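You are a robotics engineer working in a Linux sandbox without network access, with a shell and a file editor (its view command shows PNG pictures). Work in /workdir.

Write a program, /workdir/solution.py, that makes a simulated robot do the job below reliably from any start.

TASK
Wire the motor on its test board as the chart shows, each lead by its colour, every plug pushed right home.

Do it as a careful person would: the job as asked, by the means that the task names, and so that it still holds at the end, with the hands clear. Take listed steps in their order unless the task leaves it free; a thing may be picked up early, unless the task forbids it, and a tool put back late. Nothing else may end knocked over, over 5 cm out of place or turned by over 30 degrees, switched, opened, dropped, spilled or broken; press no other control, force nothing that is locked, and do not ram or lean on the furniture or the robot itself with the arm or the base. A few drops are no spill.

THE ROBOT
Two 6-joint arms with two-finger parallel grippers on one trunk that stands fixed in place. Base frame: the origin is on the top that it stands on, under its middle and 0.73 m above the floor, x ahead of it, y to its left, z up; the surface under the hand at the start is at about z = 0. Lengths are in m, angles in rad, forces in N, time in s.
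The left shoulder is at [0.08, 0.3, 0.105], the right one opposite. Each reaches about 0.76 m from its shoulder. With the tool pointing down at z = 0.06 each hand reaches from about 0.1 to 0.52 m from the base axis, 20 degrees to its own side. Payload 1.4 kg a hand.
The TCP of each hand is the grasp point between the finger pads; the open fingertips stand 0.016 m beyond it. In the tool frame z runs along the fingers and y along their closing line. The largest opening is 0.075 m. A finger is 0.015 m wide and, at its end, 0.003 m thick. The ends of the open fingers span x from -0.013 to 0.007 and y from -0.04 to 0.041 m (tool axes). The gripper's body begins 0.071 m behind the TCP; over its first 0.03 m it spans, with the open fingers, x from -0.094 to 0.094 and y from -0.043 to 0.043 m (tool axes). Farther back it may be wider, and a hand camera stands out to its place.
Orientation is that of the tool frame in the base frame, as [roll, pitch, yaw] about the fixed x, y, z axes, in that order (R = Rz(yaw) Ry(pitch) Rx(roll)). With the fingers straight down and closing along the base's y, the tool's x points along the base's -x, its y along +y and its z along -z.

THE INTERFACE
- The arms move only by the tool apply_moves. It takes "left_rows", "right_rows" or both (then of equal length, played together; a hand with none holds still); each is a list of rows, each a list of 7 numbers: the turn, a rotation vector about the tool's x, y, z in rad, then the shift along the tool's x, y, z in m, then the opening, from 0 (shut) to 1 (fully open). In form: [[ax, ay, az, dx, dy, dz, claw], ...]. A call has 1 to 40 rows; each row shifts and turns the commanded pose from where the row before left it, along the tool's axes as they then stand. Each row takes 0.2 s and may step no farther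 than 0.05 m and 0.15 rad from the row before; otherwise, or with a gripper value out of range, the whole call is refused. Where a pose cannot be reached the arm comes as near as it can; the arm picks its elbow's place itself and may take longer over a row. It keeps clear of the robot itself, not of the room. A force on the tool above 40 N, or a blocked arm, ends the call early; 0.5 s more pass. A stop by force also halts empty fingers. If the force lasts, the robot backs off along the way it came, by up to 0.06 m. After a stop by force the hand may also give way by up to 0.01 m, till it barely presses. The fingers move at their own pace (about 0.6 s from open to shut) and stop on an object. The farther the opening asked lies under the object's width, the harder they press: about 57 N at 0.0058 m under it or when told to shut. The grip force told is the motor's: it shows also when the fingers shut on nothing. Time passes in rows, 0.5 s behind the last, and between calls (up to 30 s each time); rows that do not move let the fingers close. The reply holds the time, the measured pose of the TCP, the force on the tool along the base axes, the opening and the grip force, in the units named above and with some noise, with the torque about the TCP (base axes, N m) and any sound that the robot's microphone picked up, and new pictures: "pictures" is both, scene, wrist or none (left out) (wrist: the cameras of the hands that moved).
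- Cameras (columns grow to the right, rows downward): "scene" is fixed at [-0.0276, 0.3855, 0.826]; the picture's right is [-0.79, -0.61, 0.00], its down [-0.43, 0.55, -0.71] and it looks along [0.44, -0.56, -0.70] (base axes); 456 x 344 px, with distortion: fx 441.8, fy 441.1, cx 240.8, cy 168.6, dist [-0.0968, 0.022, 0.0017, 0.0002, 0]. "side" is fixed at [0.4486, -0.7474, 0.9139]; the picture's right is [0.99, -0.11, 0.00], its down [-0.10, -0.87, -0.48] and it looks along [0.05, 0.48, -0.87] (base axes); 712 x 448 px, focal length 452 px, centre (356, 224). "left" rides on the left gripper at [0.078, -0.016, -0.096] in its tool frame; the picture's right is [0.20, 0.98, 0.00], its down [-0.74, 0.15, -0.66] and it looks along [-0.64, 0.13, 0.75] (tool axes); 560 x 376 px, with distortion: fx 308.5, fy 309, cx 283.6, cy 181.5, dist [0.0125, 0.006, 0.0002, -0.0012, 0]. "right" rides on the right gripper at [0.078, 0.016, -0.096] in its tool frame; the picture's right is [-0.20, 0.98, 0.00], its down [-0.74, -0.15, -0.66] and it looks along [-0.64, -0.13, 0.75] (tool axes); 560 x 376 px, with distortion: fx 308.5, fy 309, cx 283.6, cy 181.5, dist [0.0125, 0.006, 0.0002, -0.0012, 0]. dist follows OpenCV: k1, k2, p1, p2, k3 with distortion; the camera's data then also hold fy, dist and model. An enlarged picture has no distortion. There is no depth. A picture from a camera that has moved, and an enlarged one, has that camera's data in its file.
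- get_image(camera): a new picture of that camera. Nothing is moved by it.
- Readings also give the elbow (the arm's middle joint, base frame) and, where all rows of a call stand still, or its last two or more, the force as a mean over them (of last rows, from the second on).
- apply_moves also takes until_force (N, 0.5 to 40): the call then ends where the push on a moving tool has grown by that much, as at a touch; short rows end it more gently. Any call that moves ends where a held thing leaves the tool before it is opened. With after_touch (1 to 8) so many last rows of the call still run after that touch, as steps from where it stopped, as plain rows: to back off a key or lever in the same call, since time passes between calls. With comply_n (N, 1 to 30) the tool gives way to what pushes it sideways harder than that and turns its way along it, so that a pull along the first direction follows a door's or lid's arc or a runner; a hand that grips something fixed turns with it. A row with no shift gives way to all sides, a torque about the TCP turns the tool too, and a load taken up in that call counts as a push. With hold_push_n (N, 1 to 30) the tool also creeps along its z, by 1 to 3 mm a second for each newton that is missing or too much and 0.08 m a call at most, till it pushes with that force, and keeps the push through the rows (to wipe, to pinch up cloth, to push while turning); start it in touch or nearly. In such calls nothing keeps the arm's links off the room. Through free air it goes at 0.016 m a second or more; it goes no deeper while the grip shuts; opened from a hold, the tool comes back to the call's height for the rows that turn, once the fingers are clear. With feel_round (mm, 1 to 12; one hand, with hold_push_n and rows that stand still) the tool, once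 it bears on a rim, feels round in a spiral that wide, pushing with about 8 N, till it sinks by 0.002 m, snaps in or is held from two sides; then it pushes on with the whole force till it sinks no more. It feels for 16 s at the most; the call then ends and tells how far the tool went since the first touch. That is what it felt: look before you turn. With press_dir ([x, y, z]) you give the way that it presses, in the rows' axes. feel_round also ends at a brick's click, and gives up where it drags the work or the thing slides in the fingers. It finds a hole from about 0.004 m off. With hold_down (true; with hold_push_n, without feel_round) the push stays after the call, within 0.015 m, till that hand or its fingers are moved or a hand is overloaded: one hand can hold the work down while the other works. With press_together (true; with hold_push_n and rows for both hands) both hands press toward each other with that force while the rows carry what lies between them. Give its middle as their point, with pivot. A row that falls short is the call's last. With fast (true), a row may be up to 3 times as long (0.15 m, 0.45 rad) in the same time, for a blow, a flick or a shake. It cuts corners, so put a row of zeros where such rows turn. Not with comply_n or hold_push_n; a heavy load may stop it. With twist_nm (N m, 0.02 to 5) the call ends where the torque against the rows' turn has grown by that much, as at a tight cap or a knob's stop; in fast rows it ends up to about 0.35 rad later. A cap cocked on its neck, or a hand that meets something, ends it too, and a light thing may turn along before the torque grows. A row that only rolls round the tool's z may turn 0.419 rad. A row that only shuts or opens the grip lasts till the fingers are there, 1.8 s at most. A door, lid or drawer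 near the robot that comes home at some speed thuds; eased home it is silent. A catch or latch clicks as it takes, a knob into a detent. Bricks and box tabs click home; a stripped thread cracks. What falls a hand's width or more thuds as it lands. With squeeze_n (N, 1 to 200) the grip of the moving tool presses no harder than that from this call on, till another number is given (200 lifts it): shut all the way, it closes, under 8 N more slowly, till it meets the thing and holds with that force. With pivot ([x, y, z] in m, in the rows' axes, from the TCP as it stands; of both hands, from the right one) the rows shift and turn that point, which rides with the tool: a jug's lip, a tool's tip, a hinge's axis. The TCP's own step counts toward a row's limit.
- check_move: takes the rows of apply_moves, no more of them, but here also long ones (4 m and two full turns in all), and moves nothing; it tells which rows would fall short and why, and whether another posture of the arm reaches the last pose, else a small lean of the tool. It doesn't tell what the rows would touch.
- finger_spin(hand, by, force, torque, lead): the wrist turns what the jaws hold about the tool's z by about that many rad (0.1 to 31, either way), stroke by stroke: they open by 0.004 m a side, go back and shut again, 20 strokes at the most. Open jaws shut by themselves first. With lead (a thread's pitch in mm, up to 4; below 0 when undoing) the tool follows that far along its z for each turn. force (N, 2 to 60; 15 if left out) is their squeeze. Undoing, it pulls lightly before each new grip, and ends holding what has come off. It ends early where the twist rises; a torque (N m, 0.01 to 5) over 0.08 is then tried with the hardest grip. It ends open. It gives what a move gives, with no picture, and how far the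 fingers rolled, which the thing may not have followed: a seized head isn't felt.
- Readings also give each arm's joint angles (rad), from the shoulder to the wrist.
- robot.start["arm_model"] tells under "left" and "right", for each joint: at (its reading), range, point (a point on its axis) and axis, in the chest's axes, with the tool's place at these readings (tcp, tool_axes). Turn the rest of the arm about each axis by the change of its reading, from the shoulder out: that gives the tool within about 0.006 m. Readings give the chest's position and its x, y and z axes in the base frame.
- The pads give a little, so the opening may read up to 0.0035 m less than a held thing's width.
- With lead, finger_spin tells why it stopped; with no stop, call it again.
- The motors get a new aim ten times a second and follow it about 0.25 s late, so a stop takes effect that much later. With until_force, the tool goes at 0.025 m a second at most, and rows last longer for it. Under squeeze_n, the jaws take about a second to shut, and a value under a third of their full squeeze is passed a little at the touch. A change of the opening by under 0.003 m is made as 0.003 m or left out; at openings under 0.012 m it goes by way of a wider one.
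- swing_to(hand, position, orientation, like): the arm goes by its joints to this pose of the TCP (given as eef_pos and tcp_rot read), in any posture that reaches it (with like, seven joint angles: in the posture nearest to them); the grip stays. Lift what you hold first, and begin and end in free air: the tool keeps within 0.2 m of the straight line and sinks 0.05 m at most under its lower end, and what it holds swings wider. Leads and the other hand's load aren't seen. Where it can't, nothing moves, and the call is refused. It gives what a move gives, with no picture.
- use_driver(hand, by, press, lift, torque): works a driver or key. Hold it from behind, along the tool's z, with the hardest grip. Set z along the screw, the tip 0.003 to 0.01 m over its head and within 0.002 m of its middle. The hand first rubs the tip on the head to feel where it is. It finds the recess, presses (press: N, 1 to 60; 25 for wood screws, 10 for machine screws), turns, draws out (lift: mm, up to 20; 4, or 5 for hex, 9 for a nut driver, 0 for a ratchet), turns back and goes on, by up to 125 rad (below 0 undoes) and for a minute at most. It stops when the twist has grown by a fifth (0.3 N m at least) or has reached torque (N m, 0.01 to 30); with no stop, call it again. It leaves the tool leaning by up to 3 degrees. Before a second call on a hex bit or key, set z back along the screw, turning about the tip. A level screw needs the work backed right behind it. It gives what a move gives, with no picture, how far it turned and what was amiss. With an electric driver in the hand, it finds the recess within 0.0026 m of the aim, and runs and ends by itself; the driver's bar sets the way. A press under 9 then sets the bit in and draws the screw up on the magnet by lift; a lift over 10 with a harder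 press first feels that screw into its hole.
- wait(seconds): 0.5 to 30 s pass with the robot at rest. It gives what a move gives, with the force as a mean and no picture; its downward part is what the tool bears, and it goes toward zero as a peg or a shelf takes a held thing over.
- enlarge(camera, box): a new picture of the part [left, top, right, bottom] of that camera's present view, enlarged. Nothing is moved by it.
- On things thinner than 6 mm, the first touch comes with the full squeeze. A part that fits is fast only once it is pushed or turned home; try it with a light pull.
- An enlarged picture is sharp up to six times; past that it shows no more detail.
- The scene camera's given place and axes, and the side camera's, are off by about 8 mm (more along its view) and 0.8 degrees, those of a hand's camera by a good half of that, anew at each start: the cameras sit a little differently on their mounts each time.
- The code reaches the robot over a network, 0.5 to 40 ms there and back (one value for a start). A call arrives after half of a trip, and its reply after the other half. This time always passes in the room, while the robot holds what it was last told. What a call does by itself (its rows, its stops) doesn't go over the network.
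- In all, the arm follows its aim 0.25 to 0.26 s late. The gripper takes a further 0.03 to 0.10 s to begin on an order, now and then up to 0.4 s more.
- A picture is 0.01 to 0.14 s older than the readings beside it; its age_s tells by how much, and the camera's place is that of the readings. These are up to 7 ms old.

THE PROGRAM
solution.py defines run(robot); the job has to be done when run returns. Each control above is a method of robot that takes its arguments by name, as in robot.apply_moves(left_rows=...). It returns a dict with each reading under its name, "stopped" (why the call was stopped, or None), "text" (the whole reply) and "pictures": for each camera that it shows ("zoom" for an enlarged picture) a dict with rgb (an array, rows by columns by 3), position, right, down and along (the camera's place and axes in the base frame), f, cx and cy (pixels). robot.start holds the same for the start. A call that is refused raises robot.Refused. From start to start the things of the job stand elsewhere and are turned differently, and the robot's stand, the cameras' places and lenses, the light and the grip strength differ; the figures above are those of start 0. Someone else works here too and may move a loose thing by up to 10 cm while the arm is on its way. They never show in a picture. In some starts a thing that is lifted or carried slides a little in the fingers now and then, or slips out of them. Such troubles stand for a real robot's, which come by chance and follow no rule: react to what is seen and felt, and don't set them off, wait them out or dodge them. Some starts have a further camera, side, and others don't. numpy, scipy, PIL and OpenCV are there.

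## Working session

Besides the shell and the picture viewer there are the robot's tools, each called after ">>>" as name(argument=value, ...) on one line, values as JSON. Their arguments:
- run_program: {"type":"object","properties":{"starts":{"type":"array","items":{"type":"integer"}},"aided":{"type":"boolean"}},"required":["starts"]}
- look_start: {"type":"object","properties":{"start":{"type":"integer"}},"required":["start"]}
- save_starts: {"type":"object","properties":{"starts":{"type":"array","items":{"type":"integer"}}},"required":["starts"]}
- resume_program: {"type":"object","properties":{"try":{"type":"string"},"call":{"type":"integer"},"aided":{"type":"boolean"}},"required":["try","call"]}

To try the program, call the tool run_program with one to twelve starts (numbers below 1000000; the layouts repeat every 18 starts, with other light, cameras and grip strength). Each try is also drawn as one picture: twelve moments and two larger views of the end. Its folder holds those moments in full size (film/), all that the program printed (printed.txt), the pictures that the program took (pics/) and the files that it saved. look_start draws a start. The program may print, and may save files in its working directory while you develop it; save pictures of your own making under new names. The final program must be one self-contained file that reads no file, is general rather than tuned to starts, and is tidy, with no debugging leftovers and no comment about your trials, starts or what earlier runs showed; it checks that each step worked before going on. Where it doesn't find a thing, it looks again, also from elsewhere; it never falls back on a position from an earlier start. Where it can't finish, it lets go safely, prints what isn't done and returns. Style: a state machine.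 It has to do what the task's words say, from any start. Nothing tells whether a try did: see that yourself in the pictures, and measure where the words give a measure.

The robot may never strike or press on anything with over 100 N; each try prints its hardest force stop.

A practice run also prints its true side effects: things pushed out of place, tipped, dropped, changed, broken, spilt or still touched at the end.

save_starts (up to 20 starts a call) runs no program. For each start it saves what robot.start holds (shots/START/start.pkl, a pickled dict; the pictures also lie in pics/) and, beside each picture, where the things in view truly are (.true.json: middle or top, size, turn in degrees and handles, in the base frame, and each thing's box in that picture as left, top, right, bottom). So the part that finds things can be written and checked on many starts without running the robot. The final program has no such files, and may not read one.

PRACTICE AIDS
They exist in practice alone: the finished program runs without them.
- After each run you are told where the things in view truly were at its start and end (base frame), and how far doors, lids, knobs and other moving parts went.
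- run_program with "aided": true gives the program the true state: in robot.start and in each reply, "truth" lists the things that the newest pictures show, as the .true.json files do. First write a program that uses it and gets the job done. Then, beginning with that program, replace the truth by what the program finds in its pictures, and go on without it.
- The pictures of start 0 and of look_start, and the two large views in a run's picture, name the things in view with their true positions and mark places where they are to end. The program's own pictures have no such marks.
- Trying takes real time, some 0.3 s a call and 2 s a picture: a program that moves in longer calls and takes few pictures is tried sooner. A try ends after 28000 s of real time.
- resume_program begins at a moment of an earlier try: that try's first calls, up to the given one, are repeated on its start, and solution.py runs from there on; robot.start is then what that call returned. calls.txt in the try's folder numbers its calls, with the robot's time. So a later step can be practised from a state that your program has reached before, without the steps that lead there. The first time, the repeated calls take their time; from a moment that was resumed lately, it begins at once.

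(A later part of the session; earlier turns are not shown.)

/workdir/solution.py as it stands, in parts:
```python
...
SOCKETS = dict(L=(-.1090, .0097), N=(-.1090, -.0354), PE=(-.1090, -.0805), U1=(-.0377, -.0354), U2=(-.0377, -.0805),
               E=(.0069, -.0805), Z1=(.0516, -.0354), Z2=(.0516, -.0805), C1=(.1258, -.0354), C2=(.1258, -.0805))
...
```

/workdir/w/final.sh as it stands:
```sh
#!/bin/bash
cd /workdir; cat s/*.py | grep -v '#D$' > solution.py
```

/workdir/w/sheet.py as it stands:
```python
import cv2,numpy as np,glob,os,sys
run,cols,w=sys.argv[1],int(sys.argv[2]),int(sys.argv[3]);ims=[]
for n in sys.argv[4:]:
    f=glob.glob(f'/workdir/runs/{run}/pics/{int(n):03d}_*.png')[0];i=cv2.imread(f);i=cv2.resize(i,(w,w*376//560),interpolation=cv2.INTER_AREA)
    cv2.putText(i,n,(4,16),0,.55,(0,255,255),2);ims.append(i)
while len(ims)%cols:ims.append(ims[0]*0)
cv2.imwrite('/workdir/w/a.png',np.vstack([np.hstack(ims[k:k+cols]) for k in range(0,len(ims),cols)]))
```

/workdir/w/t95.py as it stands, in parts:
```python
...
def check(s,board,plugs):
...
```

View /workdir/w/a.png

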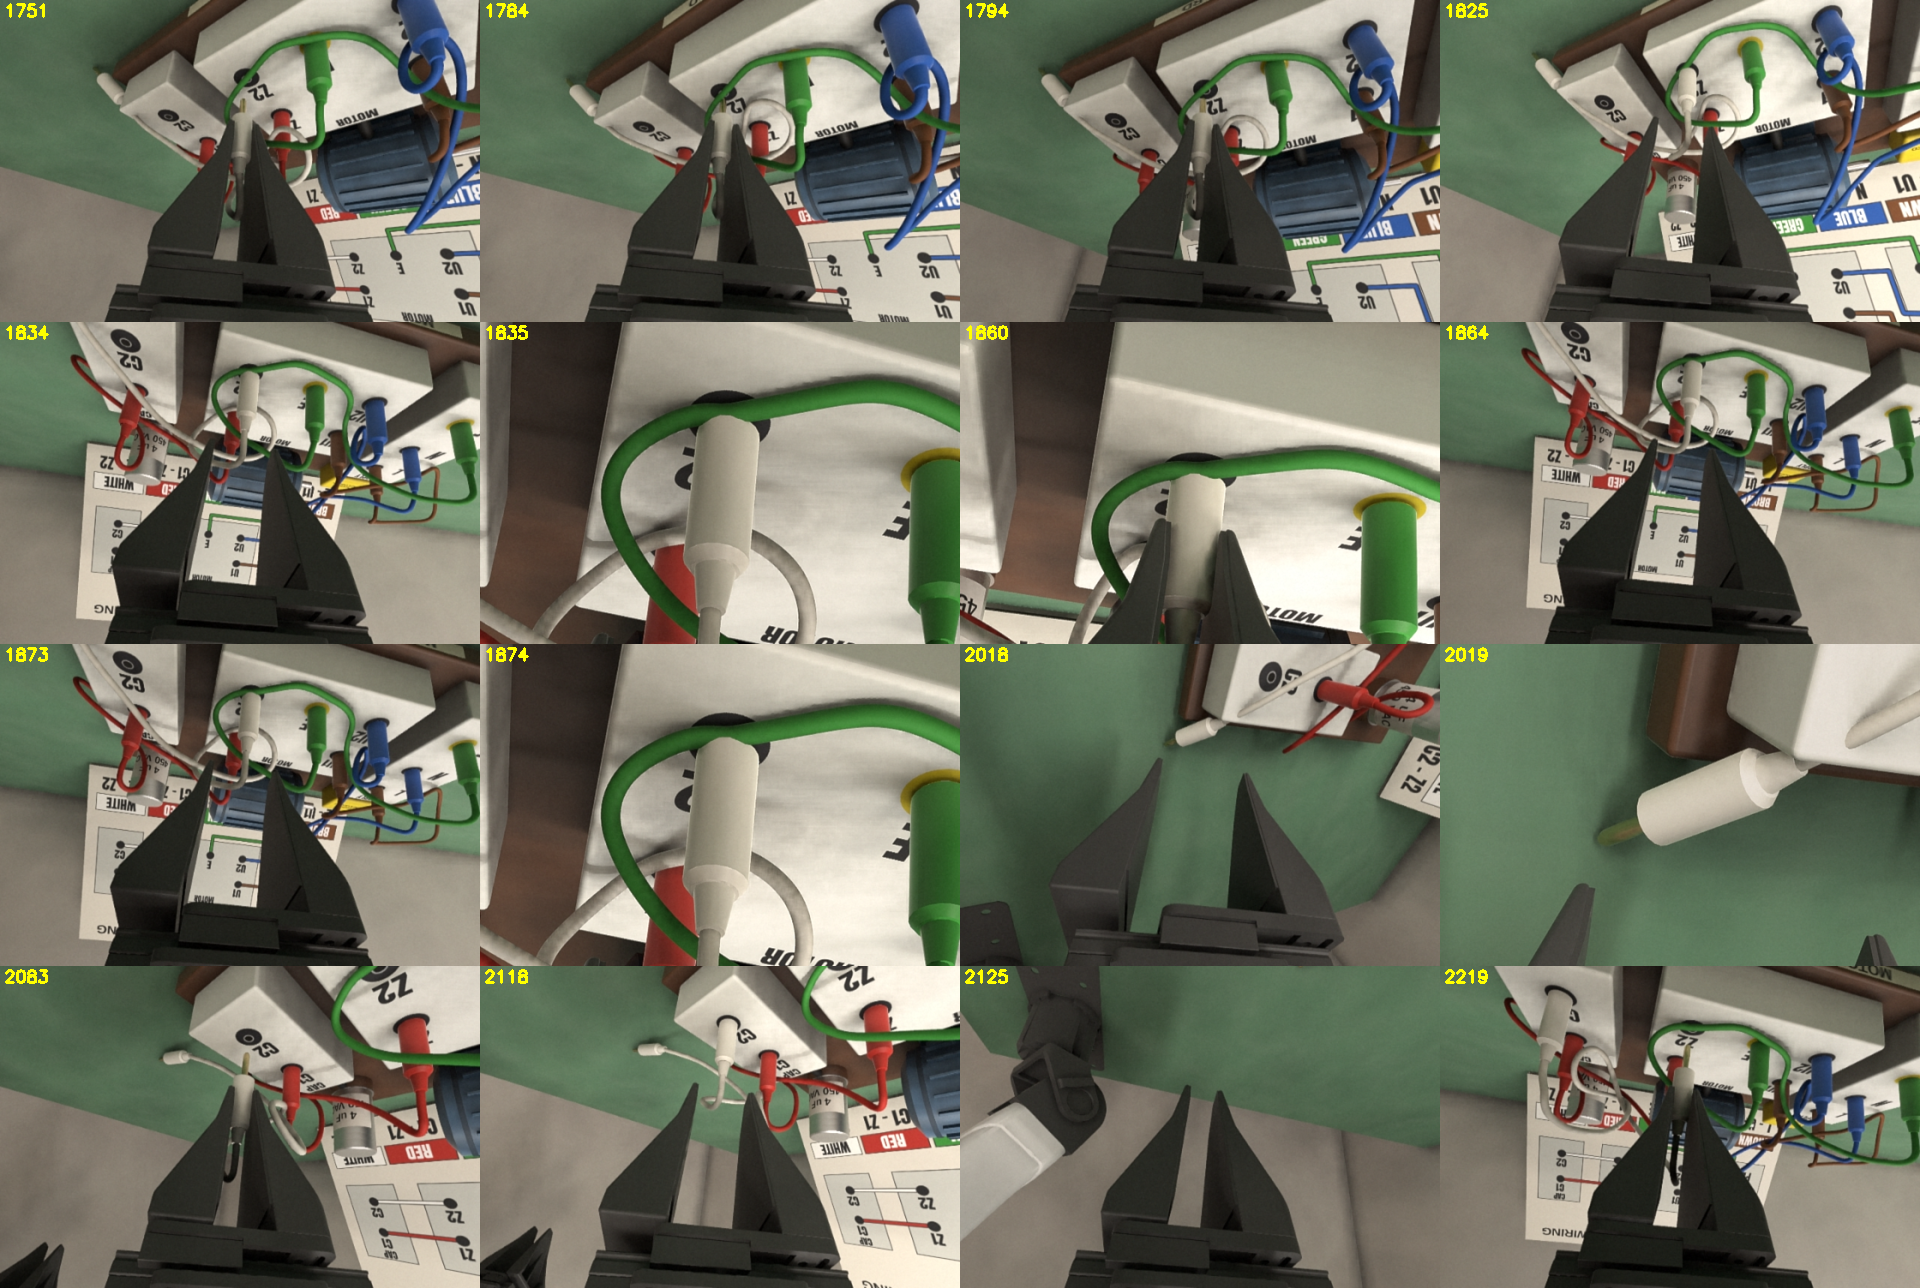

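```bash
cd /workdir; bash w/final.sh; diff w/sol_final3.py solution.py; awk 'length>130{print FNR": "length}' solution.py; python3 -c "import solution"; grep -n "#D\|INJ\|keep(\|film(\|REC\b\|open(\|pickle" solution.py; cp solution.py w/sol_final4.py; rm -rf w/s_final4; cp -r s w/s_final4; ls runs | grep -E "start(235|237|238|239|240|241|242|243|244|270)$"
```

```text
1328c1328,1329
<         self.tries, self.looks, self.presses = dict.fromkeys(COLOURS, 0), dict.fromkeys(SOCKETS, 0), dict.fromkeys(SOCKETS, 0)
---
>         self.tries, self.unplugged = dict.fromkeys(COLOURS, 0), dict.fromkeys(COLOURS, 0)
>         self.looks, self.presses = dict.fromkeys(SOCKETS, 0), dict.fromkeys(SOCKETS, 0)
2081,2083c2082,2086
<         """Draw the lead's first plug again, so that the lead can be paid out afresh."""
<         self.socket = next(name for name in self.seated if self.seated[name] == self.colour)
<         self.regrip(DEEP_GRIP)
---
>         """Draw the lead's first plug again to pay the lead out afresh, by turns from the one and the other of its sockets."""
>         name = self.ends(self.colour)[self.unplugged[self.colour] % 2]
>         self.unplugged[self.colour] += 1
>         self.socket = next(taken for taken in self.seated if self.seated[taken] == self.colour)
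>         self.regrip(DEEP_GRIP, *{name} - {self.socket})
2085c2088
<         self.anchor, self.landed, self.setbacks = None, self.side(self.mouth), 0
---
>         self.socket, self.anchor, self.landed, self.setbacks = name, None, self.side(self.hole(name)), 0
```

>>> run_program(starts=[235,237,238,239,240,241,242,243,244,270])

```text
start 235: the program ran to its end; ended at 1360 s after 1246 calls; force stops 0; side effects: none; picture: runs/071_start235/film.png
truly, at the start (base frame, m): brown lead middle [0.427, -0.263, 0.002]; brown plug middle [0.396, -0.152, 0.006], turned 12.0 degrees; brown plug middle [0.432, -0.148, 0.006], turned 8.0 degrees; blue lead middle [0.162, -0.236, 0.002]; blue plug middle [0.108, -0.134, 0.006], turned 21.0 degrees; blue plug middle [0.142, -0.123, 0.006], turned 21.0 degrees; green lead middle [0.484, -0.232, 0.002]; green plug middle [0.468, -0.118, 0.006], turned 5.0 degrees; green plug middle [0.504, -0.119, 0.006], turned 1.0 degrees; red lead middle [0.308, -0.181, 0.003]; red plug middle [0.319, -0.073, 0.006], turned 160.0 degrees; red plug middle [0.351, -0.07, 0.006], turned 162.0 degrees; white lead middle [0.265, -0.186, 0.003]; white plug middle [0.201, -0.089, 0.006], turned -153.0 degrees; white plug middle [0.234, -0.077, 0.006], turned -158.0 degrees; motor test board middle [0.282, 0.168, 0.048], turned -87.0 degrees
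truly, at the end (base frame, m): brown lead middle [0.328, 0.206, 0.093]; brown plug middle [0.245, 0.203, 0.061], turned 177.0 degrees; brown plug middle [0.285, 0.277, 0.061], turned -147.0 degrees; blue lead middle [0.271, 0.227, 0.065]; blue plug middle [0.241, 0.274, 0.061], turned 140.0 degrees; blue plug middle [0.2, 0.201, 0.061], turned -179.0 degrees; green lead middle [0.239, 0.233, 0.086]; green plug middle [0.202, 0.156, 0.061], turned 169.0 degrees; green plug middle [0.196, 0.272, 0.061], turned 42.0 degrees; red lead middle [0.229, 0.055, 0.082]; red plug middle [0.249, 0.114, 0.061], turned -142.0 degrees; red plug middle [0.254, 0.04, 0.061], turned 131.0 degrees; white lead middle [0.268, 0.078, 0.096]; white plug middle [0.209, 0.038, 0.061], turned 114.0 degrees; white plug middle [0.205, 0.112, 0.061], turned 111.0 degrees; motor test board middle [0.282, 0.168, 0.048], turned -87.0 degrees

start 237: the program ran to its end; ended at 1221 s after 1220 calls; force stops 0; side effects: none; picture: runs/071_start237/film.png
truly, at the start (base frame, m): brown lead middle [0.682, -0.305, 0.002]; brown plug middle [0.583, -0.247, 0.006], turned 57.0 degrees; brown plug middle [0.605, -0.219, 0.006], turned 53.0 degrees; blue lead middle [0.467, -0.528, 0.002]; blue plug middle [0.389, -0.444, 0.006], turned 36.0 degrees; blue plug middle [0.419, -0.424, 0.006], turned 36.0 degrees; green lead middle [0.712, -0.261, 0.002]; green plug middle [0.622, -0.189, 0.006], turned 48.0 degrees; green plug middle [0.649, -0.165, 0.006], turned 44.0 degrees; red lead middle [0.619, -0.363, 0.002]; red plug middle [0.528, -0.294, 0.006], turned 115.0 degrees; red plug middle [0.554, -0.269, 0.006], turned -142.0 degrees; white lead middle [0.585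, -0.438, 0.002]; white plug middle [0.499, -0.362, 0.006], turned 45.0 degrees; white plug middle [0.527, -0.339, 0.006], turned 41.0 degrees; motor test board middle [0.353, -0.158, 0.048], turned -48.0 degrees
truly, at the end (base frame, m): brown lead middle [0.305, -0.06, 0.072]; brown plug middle [0.288, -0.071, 0.061], turned -120.0 degrees; brown plug middle [0.302, -0.154, 0.061], turned -131.0 degrees; blue lead middle [0.333, -0.152, 0.095]; blue plug middle [0.268, -0.184, 0.061], turned 173.0 degrees; blue plug middle [0.254, -0.101, 0.061], turned -157.0 degrees; green lead middle [0.222, -0.165, 0.08]; green plug middle [0.298, -0.217, 0.061], turned -147.0 degrees; green plug middle [0.221, -0.131, 0.061], turned 12.0 degrees; red lead middle [0.416, -0.196, 0.103]; red plug middle [0.411, -0.275, 0.061], turned 169.0 degrees; red plug middle [0.361, -0.22, 0.061], turned 138.0 degrees; white lead middle [0.398, -0.252, 0.093]; white plug middle [0.377, -0.305, 0.061], turned 164.0 degrees; white plug middle [0.328, -0.251, 0.061], turned 84.0 degrees; motor test board middle [0.353, -0.158, 0.048], turned -48.0 degrees

start 238: the program ran to its end; ended at 1336 s after 1190 calls; force stops 0; side effects: none; picture: runs/071_start238/film.png
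truly, at the start (base frame, m): brown lead middle [0.416, -0.293, 0.004]; brown plug middle [0.368, -0.187, 0.006], turned 11.0 degrees; brown plug middle [0.429, -0.175, 0.006], turned 6.0 degrees; blue lead middle [0.18, -0.202, 0.002]; blue plug middle [0.13, -0.1, 0.006], turned 21.0 degrees; blue plug middle [0.149, -0.092, 0.006], turned 24.0 degrees; green lead middle [0.472, -0.211, 0.002]; green plug middle [0.464, -0.097, 0.006], turned 0.0 degrees; green plug middle [0.5, -0.1, 0.006], turned -3.0 degrees; red lead middle [0.383, -0.216, 0.002]; red plug middle [0.351, -0.103, 0.006], turned -177.0 degrees; red plug middle [0.387, -0.104, 0.006], turned 167.0 degrees; white lead middle [0.221, -0.187, 0.004]; white plug middle [0.242, -0.072, 0.006], turned -17.0 degrees; white plug middle [0.263, -0.084, 0.006], turned -11.0 degrees; wiring chart middle [0.528, 0.176, 0.133], turned -92.0 degrees
truly, at the end (base frame, m): brown lead middle [0.331, 0.238, 0.098]; brown plug middle [0.253, 0.203, 0.061], turned -130.0 degrees; brown plug middle [0.302, 0.271, 0.061], turned 13.0 degrees; blue lead middle [0.272, 0.184, 0.116]; blue plug middle [0.257, 0.274, 0.061], turned -34.0 degrees; blue plug middle [0.208, 0.205, 0.061], turned 83.0 degrees; green lead middle [0.265, 0.226, 0.1]; green plug middle [0.205, 0.161, 0.061], turned 162.0 degrees; green plug middle [0.212, 0.276, 0.061], turned -99.0 degrees; red lead middle [0.217, 0.051, 0.084]; red plug middle [0.248, 0.114, 0.061], turned 88.0 degrees; red plug middle [0.243, 0.04, 0.061], turned 117.0 degrees; white lead middle [0.181, 0.055, 0.059]; white plug middle [0.203, 0.117, 0.061], turned -85.0 degrees; white plug middle [0.198, 0.043, 0.061], turned 111.0 degrees; motor test board middle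 [0.285, 0.164, 0.048], turned -93.0 degrees

start 239: the program ran to its end; ended at 1273 s after 1228 calls; force stops 1, the hardest at 40 N; side effects: none; picture: runs/071_start239/film.png
truly, at the start (base frame, m): brown lead middle [0.663, -0.293, 0.002]; brown plug middle [0.568, -0.229, 0.006], turned 53.0 degrees; brown plug middle [0.593, -0.202, 0.006], turned 49.0 degrees; blue lead middle [0.491, -0.441, 0.002]; blue plug middle [0.401, -0.371, 0.006], turned 45.0 degrees; blue plug middle [0.427, -0.346, 0.006], turned 45.0 degrees; green lead middle [0.701, -0.246, 0.002]; green plug middle [0.609, -0.177, 0.006], turned 50.0 degrees; green plug middle [0.635, -0.152, 0.006], turned 46.0 degrees; red lead middle [0.626, -0.357, 0.002]; red plug middle [0.534, -0.29, 0.006], turned 108.0 degrees; red plug middle [0.559, -0.264, 0.006], turned -141.0 degrees; white lead middle [0.578, -0.399, 0.002]; white plug middle [0.48, -0.339, 0.006], turned 55.0 degrees; white plug middle [0.503, -0.311, 0.006], turned 51.0 degrees; motor test board middle [0.335, -0.139, 0.048], turned -46.0 degrees
truly, at the end (base frame, m): brown lead middle [0.339, -0.074, 0.094]; brown plug middle [0.284, -0.136, 0.061], turned -168.0 degrees; brown plug middle [0.267, -0.054, 0.061], turned -113.0 degrees; blue lead middle [0.279, -0.11, 0.088]; blue plug middle [0.234, -0.086, 0.061], turned 70.0 degrees; green lead middle [0.205, -0.149, 0.08]; green plug middle [0.283, -0.2, 0.061], turned -142.0 degrees; green plug middle [0.202, -0.117, 0.061], turned 18.0 degrees; red lead middle [0.428, -0.198, 0.083]; red plug middle [0.398, -0.253, 0.061], turned 174.0 degrees; red plug middle [0.346, -0.2, 0.061], turned 132.0 degrees; white lead middle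 [0.392, -0.239, 0.087]; white plug middle [0.365, -0.285, 0.061], turned 168.0 degrees; white plug middle [0.314, -0.232, 0.061], turned 88.0 degrees; motor test board middle [0.335, -0.139, 0.048], turned -46.0 degrees; wiring chart middle [0.479, 0.072, 0.133], turned -50.0 degrees
Trouble in press: a move was stopped: stopped in row 2 (right hand): the force on the tool passed its limit at 40 N (the readings are from after the stop); the commanded pose is now the measured one

start 240: the program ran to its end; ended at 1421 s after 1350 calls; force stops 0; side effects: none; picture: runs/071_start240/film.png
truly, at the start (base frame, m): brown lead middle [0.401, -0.594, 0.004]; brown plug middle [0.386, -0.48, 0.006], turned 178.0 degrees; brown plug middle [0.423, -0.48, 0.006], turned 179.0 degrees; blue lead middle [0.083, -0.504, 0.002]; blue plug middle [0.109, -0.392, 0.006], turned -20.0 degrees; blue plug middle [0.143, -0.406, 0.006], turned -20.0 degrees; green lead middle [0.552, -0.508, 0.002]; green plug middle [0.538, -0.394, 0.006], turned 4.0 degrees; green plug middle [0.574, -0.396, 0.006], turned 0.0 degrees; red lead middle [0.425, -0.519, 0.002]; red plug middle [0.396, -0.41, 0.006], turned 171.0 degrees; red plug middle [0.431, -0.403, 0.006], turned 167.0 degrees; white lead middle [0.274, -0.554, 0.002]; white plug middle [0.235, -0.446, 0.006], turned 17.0 degrees; white plug middle [0.27, -0.44, 0.006], turned 13.0 degrees; wiring chart middle [0.563, -0.101, 0.133], turned -88.0 degrees
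truly, at the end (base frame, m): brown lead middle [0.328, -0.093, 0.084]; brown plug middle [0.249, -0.141, 0.061], turned -116.0 degrees; brown plug middle [0.297, -0.072, 0.061], turned -132.0 degrees; blue lead middle [0.285, -0.096, 0.13]; blue plug middle [0.204, -0.14, 0.061], turned -81.0 degrees; blue plug middle [0.252, -0.07, 0.061], turned -116.0 degrees; green lead middle [0.193, -0.096, 0.08]; green plug middle [0.207, -0.069, 0.061], turned -149.0 degrees; green plug middle [0.203, -0.184, 0.061], turned 14.0 degrees; red lead middle [0.293, -0.299, 0.077]; red plug middle [0.247, -0.23, 0.061], turned 180.0 degrees; red plug middle [0.244, -0.304, 0.061], turned 36.0 degrees; white lead middle [0.234, -0.246, 0.074]; white plug middle [0.202, -0.229, 0.061], turned 87.0 degrees; white plug middle [0.199, -0.303, 0.061], turned 67.0 degrees; motor test board middle [0.283, -0.179, 0.048], turned -92.0 degrees

start 241: the program ran to its end; ended at 1210 s after 1213 calls; force stops 0; side effects: none; picture: runs/071_start241/film.png
truly, at the start (base frame, m): brown lead middle [0.664, -0.321, 0.002]; brown plug middle [0.579, -0.244, 0.006], turned 45.0 degrees; brown plug middle [0.607, -0.221, 0.006], turned 41.0 degrees; blue lead middle [0.433, -0.546, 0.002]; blue plug middle [0.366, -0.452, 0.006], turned 29.0 degrees; blue plug middle [0.399, -0.436, 0.006], turned 29.0 degrees; green lead middle [0.767, -0.276, 0.002]; green plug middle [0.672, -0.211, 0.006], turned 53.0 degrees; green plug middle [0.696, -0.185, 0.006], turned 49.0 degrees; red lead middle [0.638, -0.369, 0.002]; red plug middle [0.543, -0.304, 0.006], turned 110.0 degrees; red plug middle [0.568, -0.278, 0.006], turned -139.0 degrees; white lead middle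 [0.541, -0.443, 0.002]; white plug middle [0.447, -0.377, 0.006], turned 52.0 degrees; white plug middle [0.472, -0.351, 0.006], turned 48.0 degrees; wiring chart middle [0.501, 0.07, 0.133], turned -49.0 degrees
truly, at the end (base frame, m): brown lead middle [0.35, -0.094, 0.096]; brown plug middle [0.287, -0.143, 0.061], turned 174.0 degrees; brown plug middle [0.274, -0.06, 0.061], turned -112.0 degrees; blue lead middle [0.318, -0.134, 0.101]; blue plug middle [0.252, -0.173, 0.061], turned 172.0 degrees; blue plug middle [0.24, -0.09, 0.061], turned 143.0 degrees; green lead middle [0.297, -0.134, 0.099]; green plug middle [0.282, -0.206, 0.061], turned -135.0 degrees; green plug middle [0.206, -0.119, 0.061], turned 39.0 degrees; red lead middle [0.428, -0.218, 0.079]; red plug middle [0.393, -0.267, 0.061], turned 171.0 degrees; red plug middle [0.345, -0.211, 0.061], turned 124.0 degrees; white lead middle [0.324, -0.292, 0.06]; white plug middle [0.31, -0.24, 0.061], turned 9.0 degrees; white plug middle [0.359, -0.296, 0.061], turned -174.0 degrees; motor test board middle [0.337, -0.149, 0.048], turned -49.0 degrees

start 242: the program ran to its end; ended at 1471 s after 1366 calls; force stops 0; side effects: none; picture: runs/071_start242/film.png
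truly, at the start (base frame, m): brown lead middle [0.452, -0.305, 0.003]; brown plug middle [0.439, -0.189, 0.006], turned 178.0 degrees; brown plug middle [0.473, -0.193, 0.006], turned 177.0 degrees; blue lead middle [0.253, -0.224, 0.002]; blue plug middle [0.209, -0.118, 0.006], turned 16.0 degrees; blue plug middle [0.244, -0.11, 0.006], turned 16.0 degrees; green lead middle [0.498, -0.299, 0.003]; green plug middle [0.546, -0.195, 0.006], turned 149.0 degrees; green plug middle [0.569, -0.21, 0.006], turned 148.0 degrees; red lead middle [0.396, -0.266, 0.002]; red plug middle [0.371, -0.154, 0.006], turned 24.0 degrees; red plug middle [0.407, -0.152, 0.006], turned 179.0 degrees; white lead middle [0.317, -0.288, 0.002]; white plug middle [0.301, -0.174, 0.006], turned 5.0 degrees; white plug middle [0.337, -0.175, 0.006], turned 1.0 degrees; motor test board middle [0.302, 0.118, 0.048], turned -81.0 degrees
truly, at the end (base frame, m): brown lead middle [0.331, 0.138, 0.099]; brown plug middle [0.262, 0.149, 0.061], turned 147.0 degrees; brown plug middle [0.295, 0.226, 0.061], turned 161.0 degrees; blue lead middle [0.198, 0.177, 0.067]; blue plug middle [0.25, 0.219, 0.061], turned -47.0 degrees; blue plug middle [0.217, 0.141, 0.061], turned 151.0 degrees; green lead middle [0.187, 0.161, 0.086]; green plug middle [0.206, 0.211, 0.061], turned -17.0 degrees; green plug middle [0.225, 0.098, 0.061], turned 21.0 degrees; red lead middle [0.331, 0.039, 0.08]; red plug middle [0.289, -0.012, 0.061], turned 140.0 degrees; red plug middle [0.277, 0.061, 0.061], turned 92.0 degrees; white lead middle [0.297, 0.021, 0.083]; white plug middle [0.244, -0.019, 0.061], turned 122.0 degrees; white plug middle [0.232, 0.054, 0.061], turned -103.0 degrees; motor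 test board middle [0.302, 0.118, 0.048], turned -81.0 degrees
Trouble in rear: a move was stopped: stopped in row 4 (left hand): the held thing left the tool; the commanded pose is now the measured one

start 243: the program ran to its end; ended at 1407 s after 1320 calls; force stops 0; side effects: none; picture: runs/071_start243/film.png
truly, at the start (base frame, m): brown lead middle [0.389, -0.2, 0.004]; brown plug middle [0.412, -0.09, 0.006], turned 160.0 degrees; brown plug middle [0.446, -0.102, 0.006], turned -19.0 degrees; blue lead middle [0.171, -0.211, 0.002]; blue plug middle [0.219, -0.107, 0.006], turned -32.0 degrees; blue plug middle [0.249, -0.128, 0.006], turned -32.0 degrees; green lead middle [0.486, -0.265, 0.002]; green plug middle [0.523, -0.156, 0.006], turned -22.0 degrees; green plug middle [0.555, -0.173, 0.006], turned -26.0 degrees; red lead middle [0.37, -0.299, 0.004]; red plug middle [0.379, -0.186, 0.006], turned -10.0 degrees; red plug middle [0.408, -0.191, 0.006], turned -13.0 degrees; white lead middle [0.331, -0.273, 0.002]; white plug middle [0.296, -0.163, 0.006], turned 12.0 degrees; white plug middle [0.32, -0.161, 0.006], turned -170.0 degrees; motor test board middle [0.326, 0.131, 0.048], turned -85.0 degrees
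truly, at the end (base frame, m): brown lead middle [0.356, 0.151, 0.098]; brown plug middle [0.288, 0.165, 0.061], turned 155.0 degrees; brown plug middle [0.327, 0.24, 0.061], turned -138.0 degrees; blue lead middle [0.32, 0.161, 0.098]; blue plug middle [0.243, 0.161, 0.061], turned 179.0 degrees; blue plug middle [0.282, 0.236, 0.061], turned -158.0 degrees; green lead middle [0.298, 0.195, 0.097]; green plug middle [0.237, 0.232, 0.061], turned -87.0 degrees; green plug middle [0.247, 0.117, 0.061], turned -157.0 degrees; red lead middle [0.344, 0.04, 0.093]; red plug middle [0.302, 0.003, 0.061], turned 133.0 degrees; red plug middle [0.296, 0.076, 0.061], turned 108.0 degrees; white lead middle [0.312, 0.017, 0.091]; white plug middle [0.258, -0.001, 0.061], turned 117.0 degrees; white plug middle [0.251, 0.072, 0.061], turned 45.0 degrees; motor test board middle [0.326, 0.131, 0.048], turned -85.0 degrees
Trouble in rear: the plug is not held by its body

start 244: the program ran to its end; ended at 1545 s after 1450 calls; force stops 0; side effects: none; picture: runs/071_start244/film.png
truly, at the start (base frame, m): brown lead middle [0.428, -0.277, 0.002]; brown plug middle [0.394, -0.168, 0.006], turned 14.0 degrees; brown plug middle [0.43, -0.163, 0.006], turned 10.0 degrees; blue lead middle [0.139, -0.177, 0.002]; blue plug middle [0.124, -0.063, 0.006], turned 1.0 degrees; blue plug middle [0.16, -0.064, 0.006], turned 1.0 degrees; green lead middle [0.502, -0.275, 0.002]; green plug middle [0.495, -0.16, 0.006], turned 0.0 degrees; green plug middle [0.531, -0.164, 0.006], turned -4.0 degrees; red lead middle [0.33, -0.227, 0.002]; red plug middle [0.314, -0.114, 0.006], turned 71.0 degrees; red plug middle [0.35, -0.114, 0.006], turned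 174.0 degrees; white lead middle [0.226, -0.206, 0.002]; white plug middle [0.224, -0.091, 0.006], turned -2.0 degrees; white plug middle [0.26, -0.096, 0.006], turned -6.0 degrees; motor test board middle [0.273, 0.171, 0.048], turned -83.0 degrees
truly, at the end (base frame, m): brown lead middle [0.313, 0.211, 0.099]; brown plug middle [0.234, 0.204, 0.061], turned 174.0 degrees; brown plug middle [0.27, 0.28, 0.061], turned -138.0 degrees; blue lead middle [0.251, 0.241, 0.066]; blue plug middle [0.226, 0.274, 0.061], turned 114.0 degrees; blue plug middle [0.19, 0.198, 0.061], turned -152.0 degrees; green lead middle [0.22, 0.192, 0.085]; green plug middle [0.181, 0.269, 0.061], turned -146.0 degrees; green plug middle [0.195, 0.154, 0.061], turned -15.0 degrees; red lead middle [0.296, 0.091, 0.078]; red plug middle [0.254, 0.042, 0.061], turned 139.0 degrees; red plug middle [0.245, 0.115, 0.061], turned 93.0 degrees; white lead middle [0.182, 0.057, 0.058]; white plug middle [0.2, 0.11, 0.061], turned -96.0 degrees; white plug middle [0.209, 0.036, 0.061], turned 152.0 degrees; motor test board middle [0.273, 0.171, 0.048], turned -83.0 degrees

start 270: the program ran to its end; ended at 1286 s after 1243 calls; force stops 0; side effects: none; picture: runs/071_start270/film.png
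truly, at the start (base frame, m): brown lead middle [0.694, -0.322, 0.002]; brown plug middle [0.597, -0.26, 0.006], turned 55.0 degrees; brown plug middle [0.621, -0.233, 0.006], turned 50.0 degrees; blue lead middle [0.467, -0.482, 0.002]; blue plug middle [0.357, -0.451, 0.006], turned 67.0 degrees; blue plug middle [0.372, -0.418, 0.006], turned 67.0 degrees; green lead middle [0.72, -0.214, 0.002]; red lead middle [0.623, -0.364, 0.002]; red plug middle [0.53, -0.297, 0.006], turned 117.0 degrees; red plug middle [0.555, -0.272, 0.006], turned -141.0 degrees; white lead middle [0.555, -0.437, 0.002]; white plug middle [0.476, -0.354, 0.006], turned 41.0 degrees; white plug middle [0.505, -0.334, 0.006], turned 37.0 degrees; motor test board middle [0.353, -0.159, 0.048], turned -47.0 degrees; wiring chart middle [0.481, 0.08, 0.133], turned -37.0 degrees
truly, at the end (base frame, m): brown lead middle [0.363, -0.131, 0.104]; brown plug middle [0.286, -0.073, 0.061], turned -89.0 degrees; brown plug middle [0.302, -0.156, 0.061], turned -134.0 degrees; blue lead middle [0.319, -0.139, 0.083]; blue plug middle [0.27, -0.187, 0.061], turned -166.0 degrees; blue plug middle [0.254, -0.104, 0.061], turned 41.0 degrees; green lead middle [0.222, -0.173, 0.08]; green plug middle [0.3, -0.219, 0.061], turned -117.0 degrees; green plug middle [0.221, -0.135, 0.061], turned 2.0 degrees; red lead middle [0.38, -0.26, 0.07]; red plug middle [0.414, -0.274, 0.061], turned 178.0 degrees; red plug middle [0.363, -0.22, 0.061], turned 137.0 degrees; white lead middle [0.394, -0.247, 0.077]; white plug middle [0.381, -0.305, 0.061], turned 164.0 degrees; white plug middle [0.331, -0.251, 0.061], turned 83.0 degrees; motor test board middle [0.353, -0.159, 0.048], turned -47.0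 degrees
```

```bash
cd /workdir; cmp solution.py w/sol_final4.py && cmp solution.py runs/071_start239/solution.py && echo same; cd w; cat > t106.py <<'EOF'
from t95 import check
check(235,(282,168,-87),[245,203,285,277,241,274,200,201,202,156,196,272,249,114,254,40,209,38,205,112])
check(237,(353,-158,-48),[288,-71,302,-154,268,-184,254,-101,298,-217,221,-131,411,-275,361,-220,377,-305,328,-251])
check(238,(285,164,-93),[253,203,302,271,257,274,208,205,205,161,212,276,248,114,243,40,203,117,198,43])
check(240,(283,-179,-92),[249,-141,297,-72,204,-140,252,-70,207,-69,203,-184,247,-230,244,-304,202,-229,199,-303])
check(241,(337,-149,-49),[287,-143,274,-60,252,-173,240,-90,282,-206,206,-119,393,-267,345,-211,310,-240,359,-296])
check(242,(302,118,-81),[262,149,295,226,250,219,217,141,206,211,225,98,289,-12,277,61,244,-19,232,54])
check(243,(326,131,-85),[288,165,327,240,243,161,282,236,237,232,247,117,302,3,296,76,258,-1,251,72])
check(244,(273,171,-83),[234,204,270,280,226,274,190,198,181,269,195,154,254,42,245,115,200,110,209,36])
check(270,(353,-159,-47),[286,-73,302,-156,270,-187,254,-104,300,-219,221,-135,414,-274,363,-220,381,-305,331,-251])
import numpy as np
from solution import SOCKETS
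a=np.radians(-46);R=np.array([[np.cos(a),-np.sin(a)],[np.sin(a),np.cos(a)]])
for c,p in [('brown',(284,-136)),('brown',(267,-54)),('blue',(234,-86)),('green',(283,-200)),('green',(202,-117)),('red',(398,-253)),('red',(346,-200)),('white',(365,-285)),('white',(314,-232))]:
    d={n:np.linalg.norm((np.array(p)-[335,-139])/1000@R-v) for n,v in SOCKETS.items()};n=min(d,key=d.get);print(239,c,n,round(d[n]*1000,1),end='; ')
EOF
python3 t106.py; echo; ls ../runs/071_start239/pics | grep png | sort -n | tail -22 | tr '\n' ' '; cat ../runs/071_start2{35,37,38,39,40,41,42,43,44,70}/printed.txt | cut -c1-140
```

```text
same
235 wired as chart worst offset mm 1.0
237 wired as chart worst offset mm 0.9
238 wired as chart worst offset mm 2.1
240 wired as chart worst offset mm 1.9
241 wired as chart worst offset mm 1.6
242 wired as chart worst offset mm 2.3
243 wired as chart worst offset mm 1.3
244 wired as chart worst offset mm 1.7
270 wired as chart worst offset mm 1.8
239 brown U1 0.8; 239 brown L 0.8; 239 blue N 0.8; 239 green E 1.1; 239 green PE 0.8; 239 red C1 1.5; 239 red Z1 0.9; 239 white C2 0.7; 239 white Z2 1.1; 
1210_zoom.png 1213_zoom.png 1216_zoom.png 1217_right.png 1258_right.png 1259_zoom.png 1264_right.png 1265_zoom.png 1266_zoom.png 1267_zoom.png 1268_zoom.png 1271_right.png 1272_zoom.png 1273_zoom.png 1276_right.png 1277_zoom.png 1278_zoom.png 1279_zoom.png 1282_right.png 1283_zoom.png 1284_zoom.png 1285_zoom.png Trouble in press: a move was stopped: stopped in row 2 (right hand): the force on the tool passed its limit at 40 N (the readings are from a
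Trouble in rear: a move was stopped: stopped in row 4 (left hand): the held thing left the tool; the commanded pose is now the measured one
Trouble in rear: the plug is not held by its body
```

View /workdir/runs/071_start239/film.png

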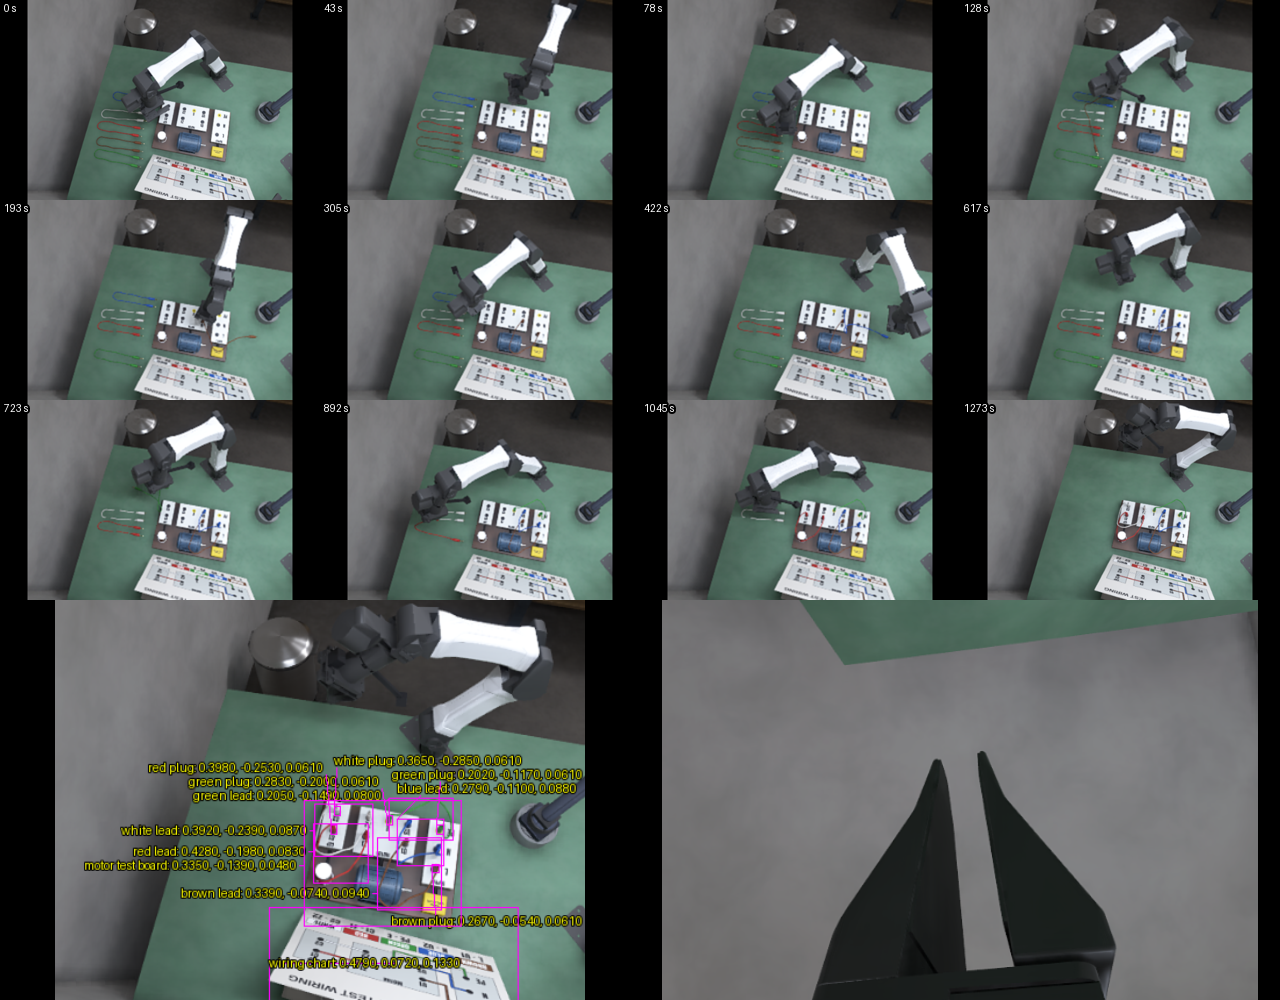

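```bash
cd /workdir; python3 w/sheet.py 071_start239 3 600 1264 1266 1271 1272 1273 1276 1277 1278 1279
```

```text
(no output)
```

View /workdir/w/a.png

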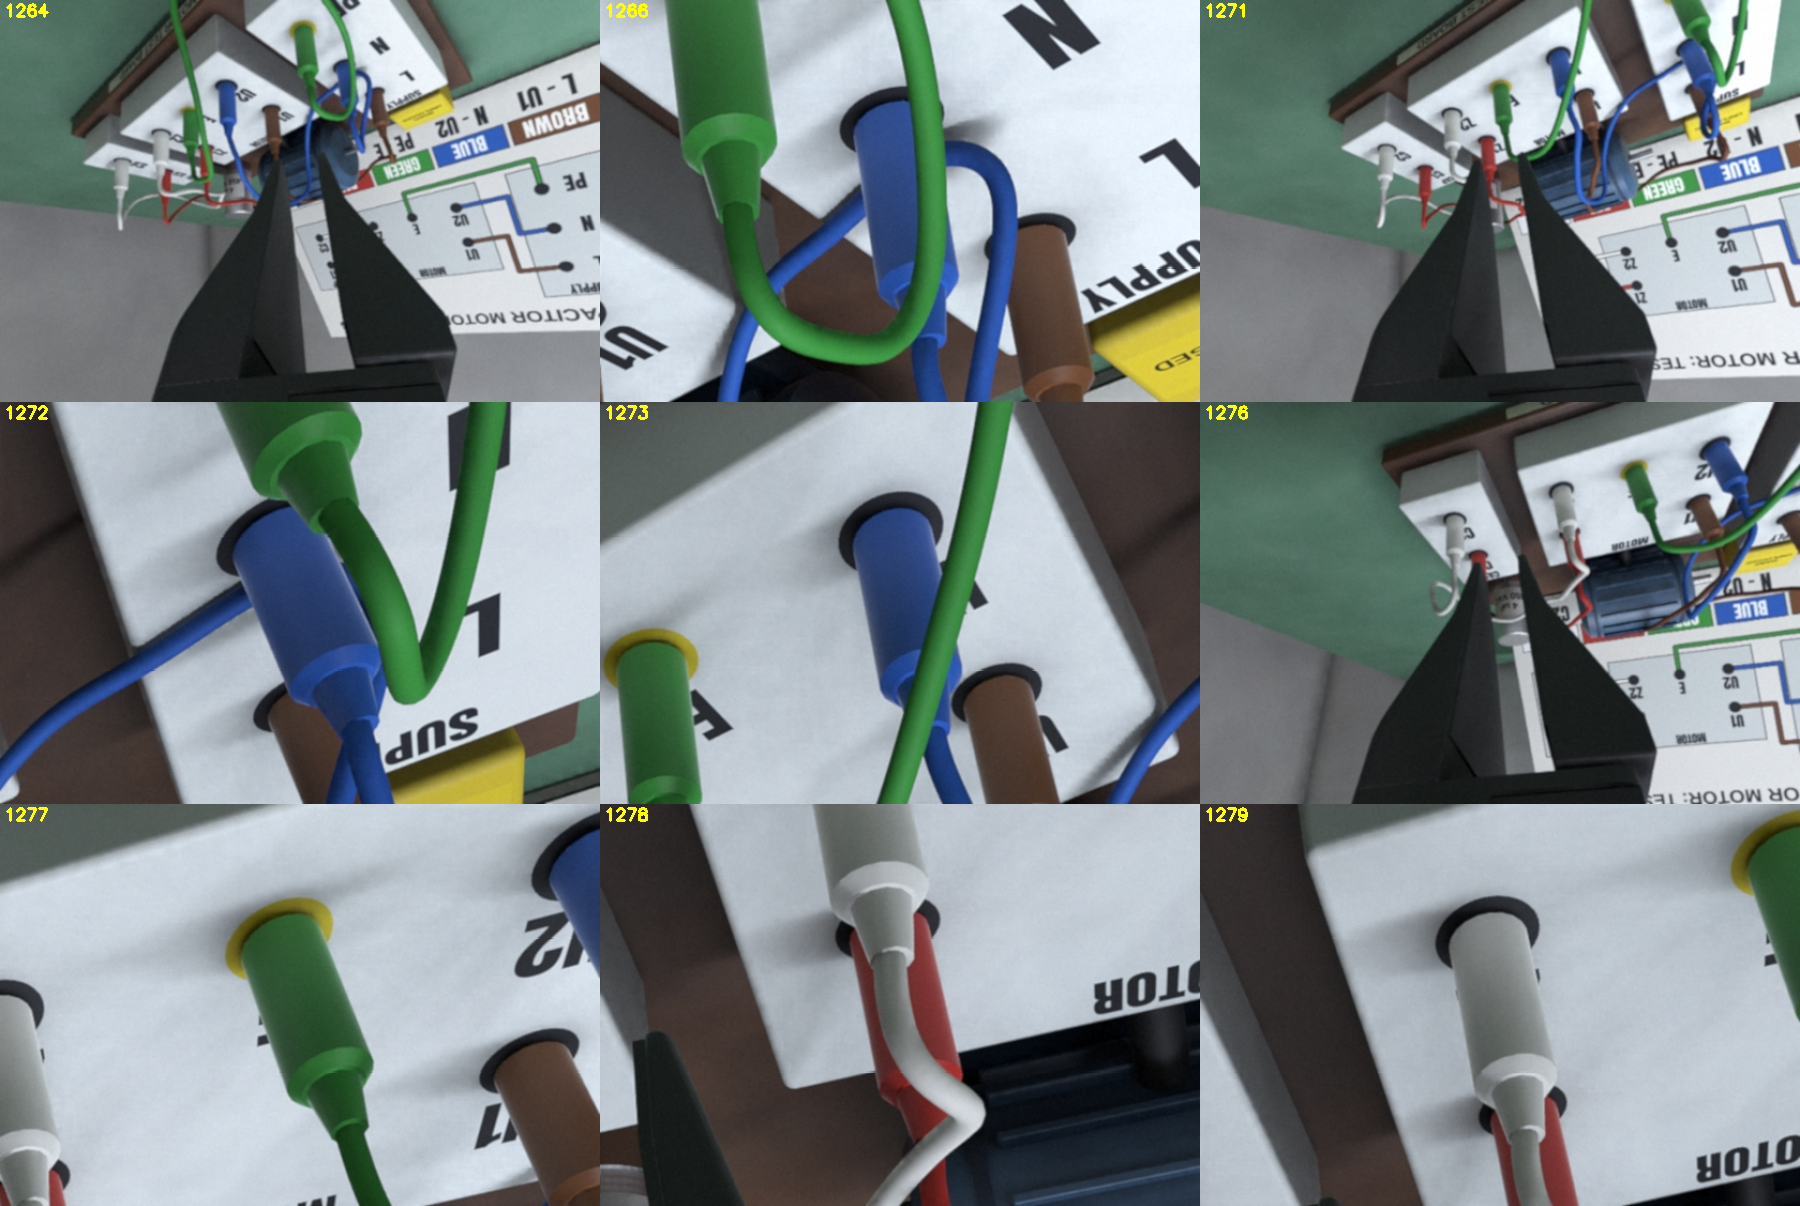

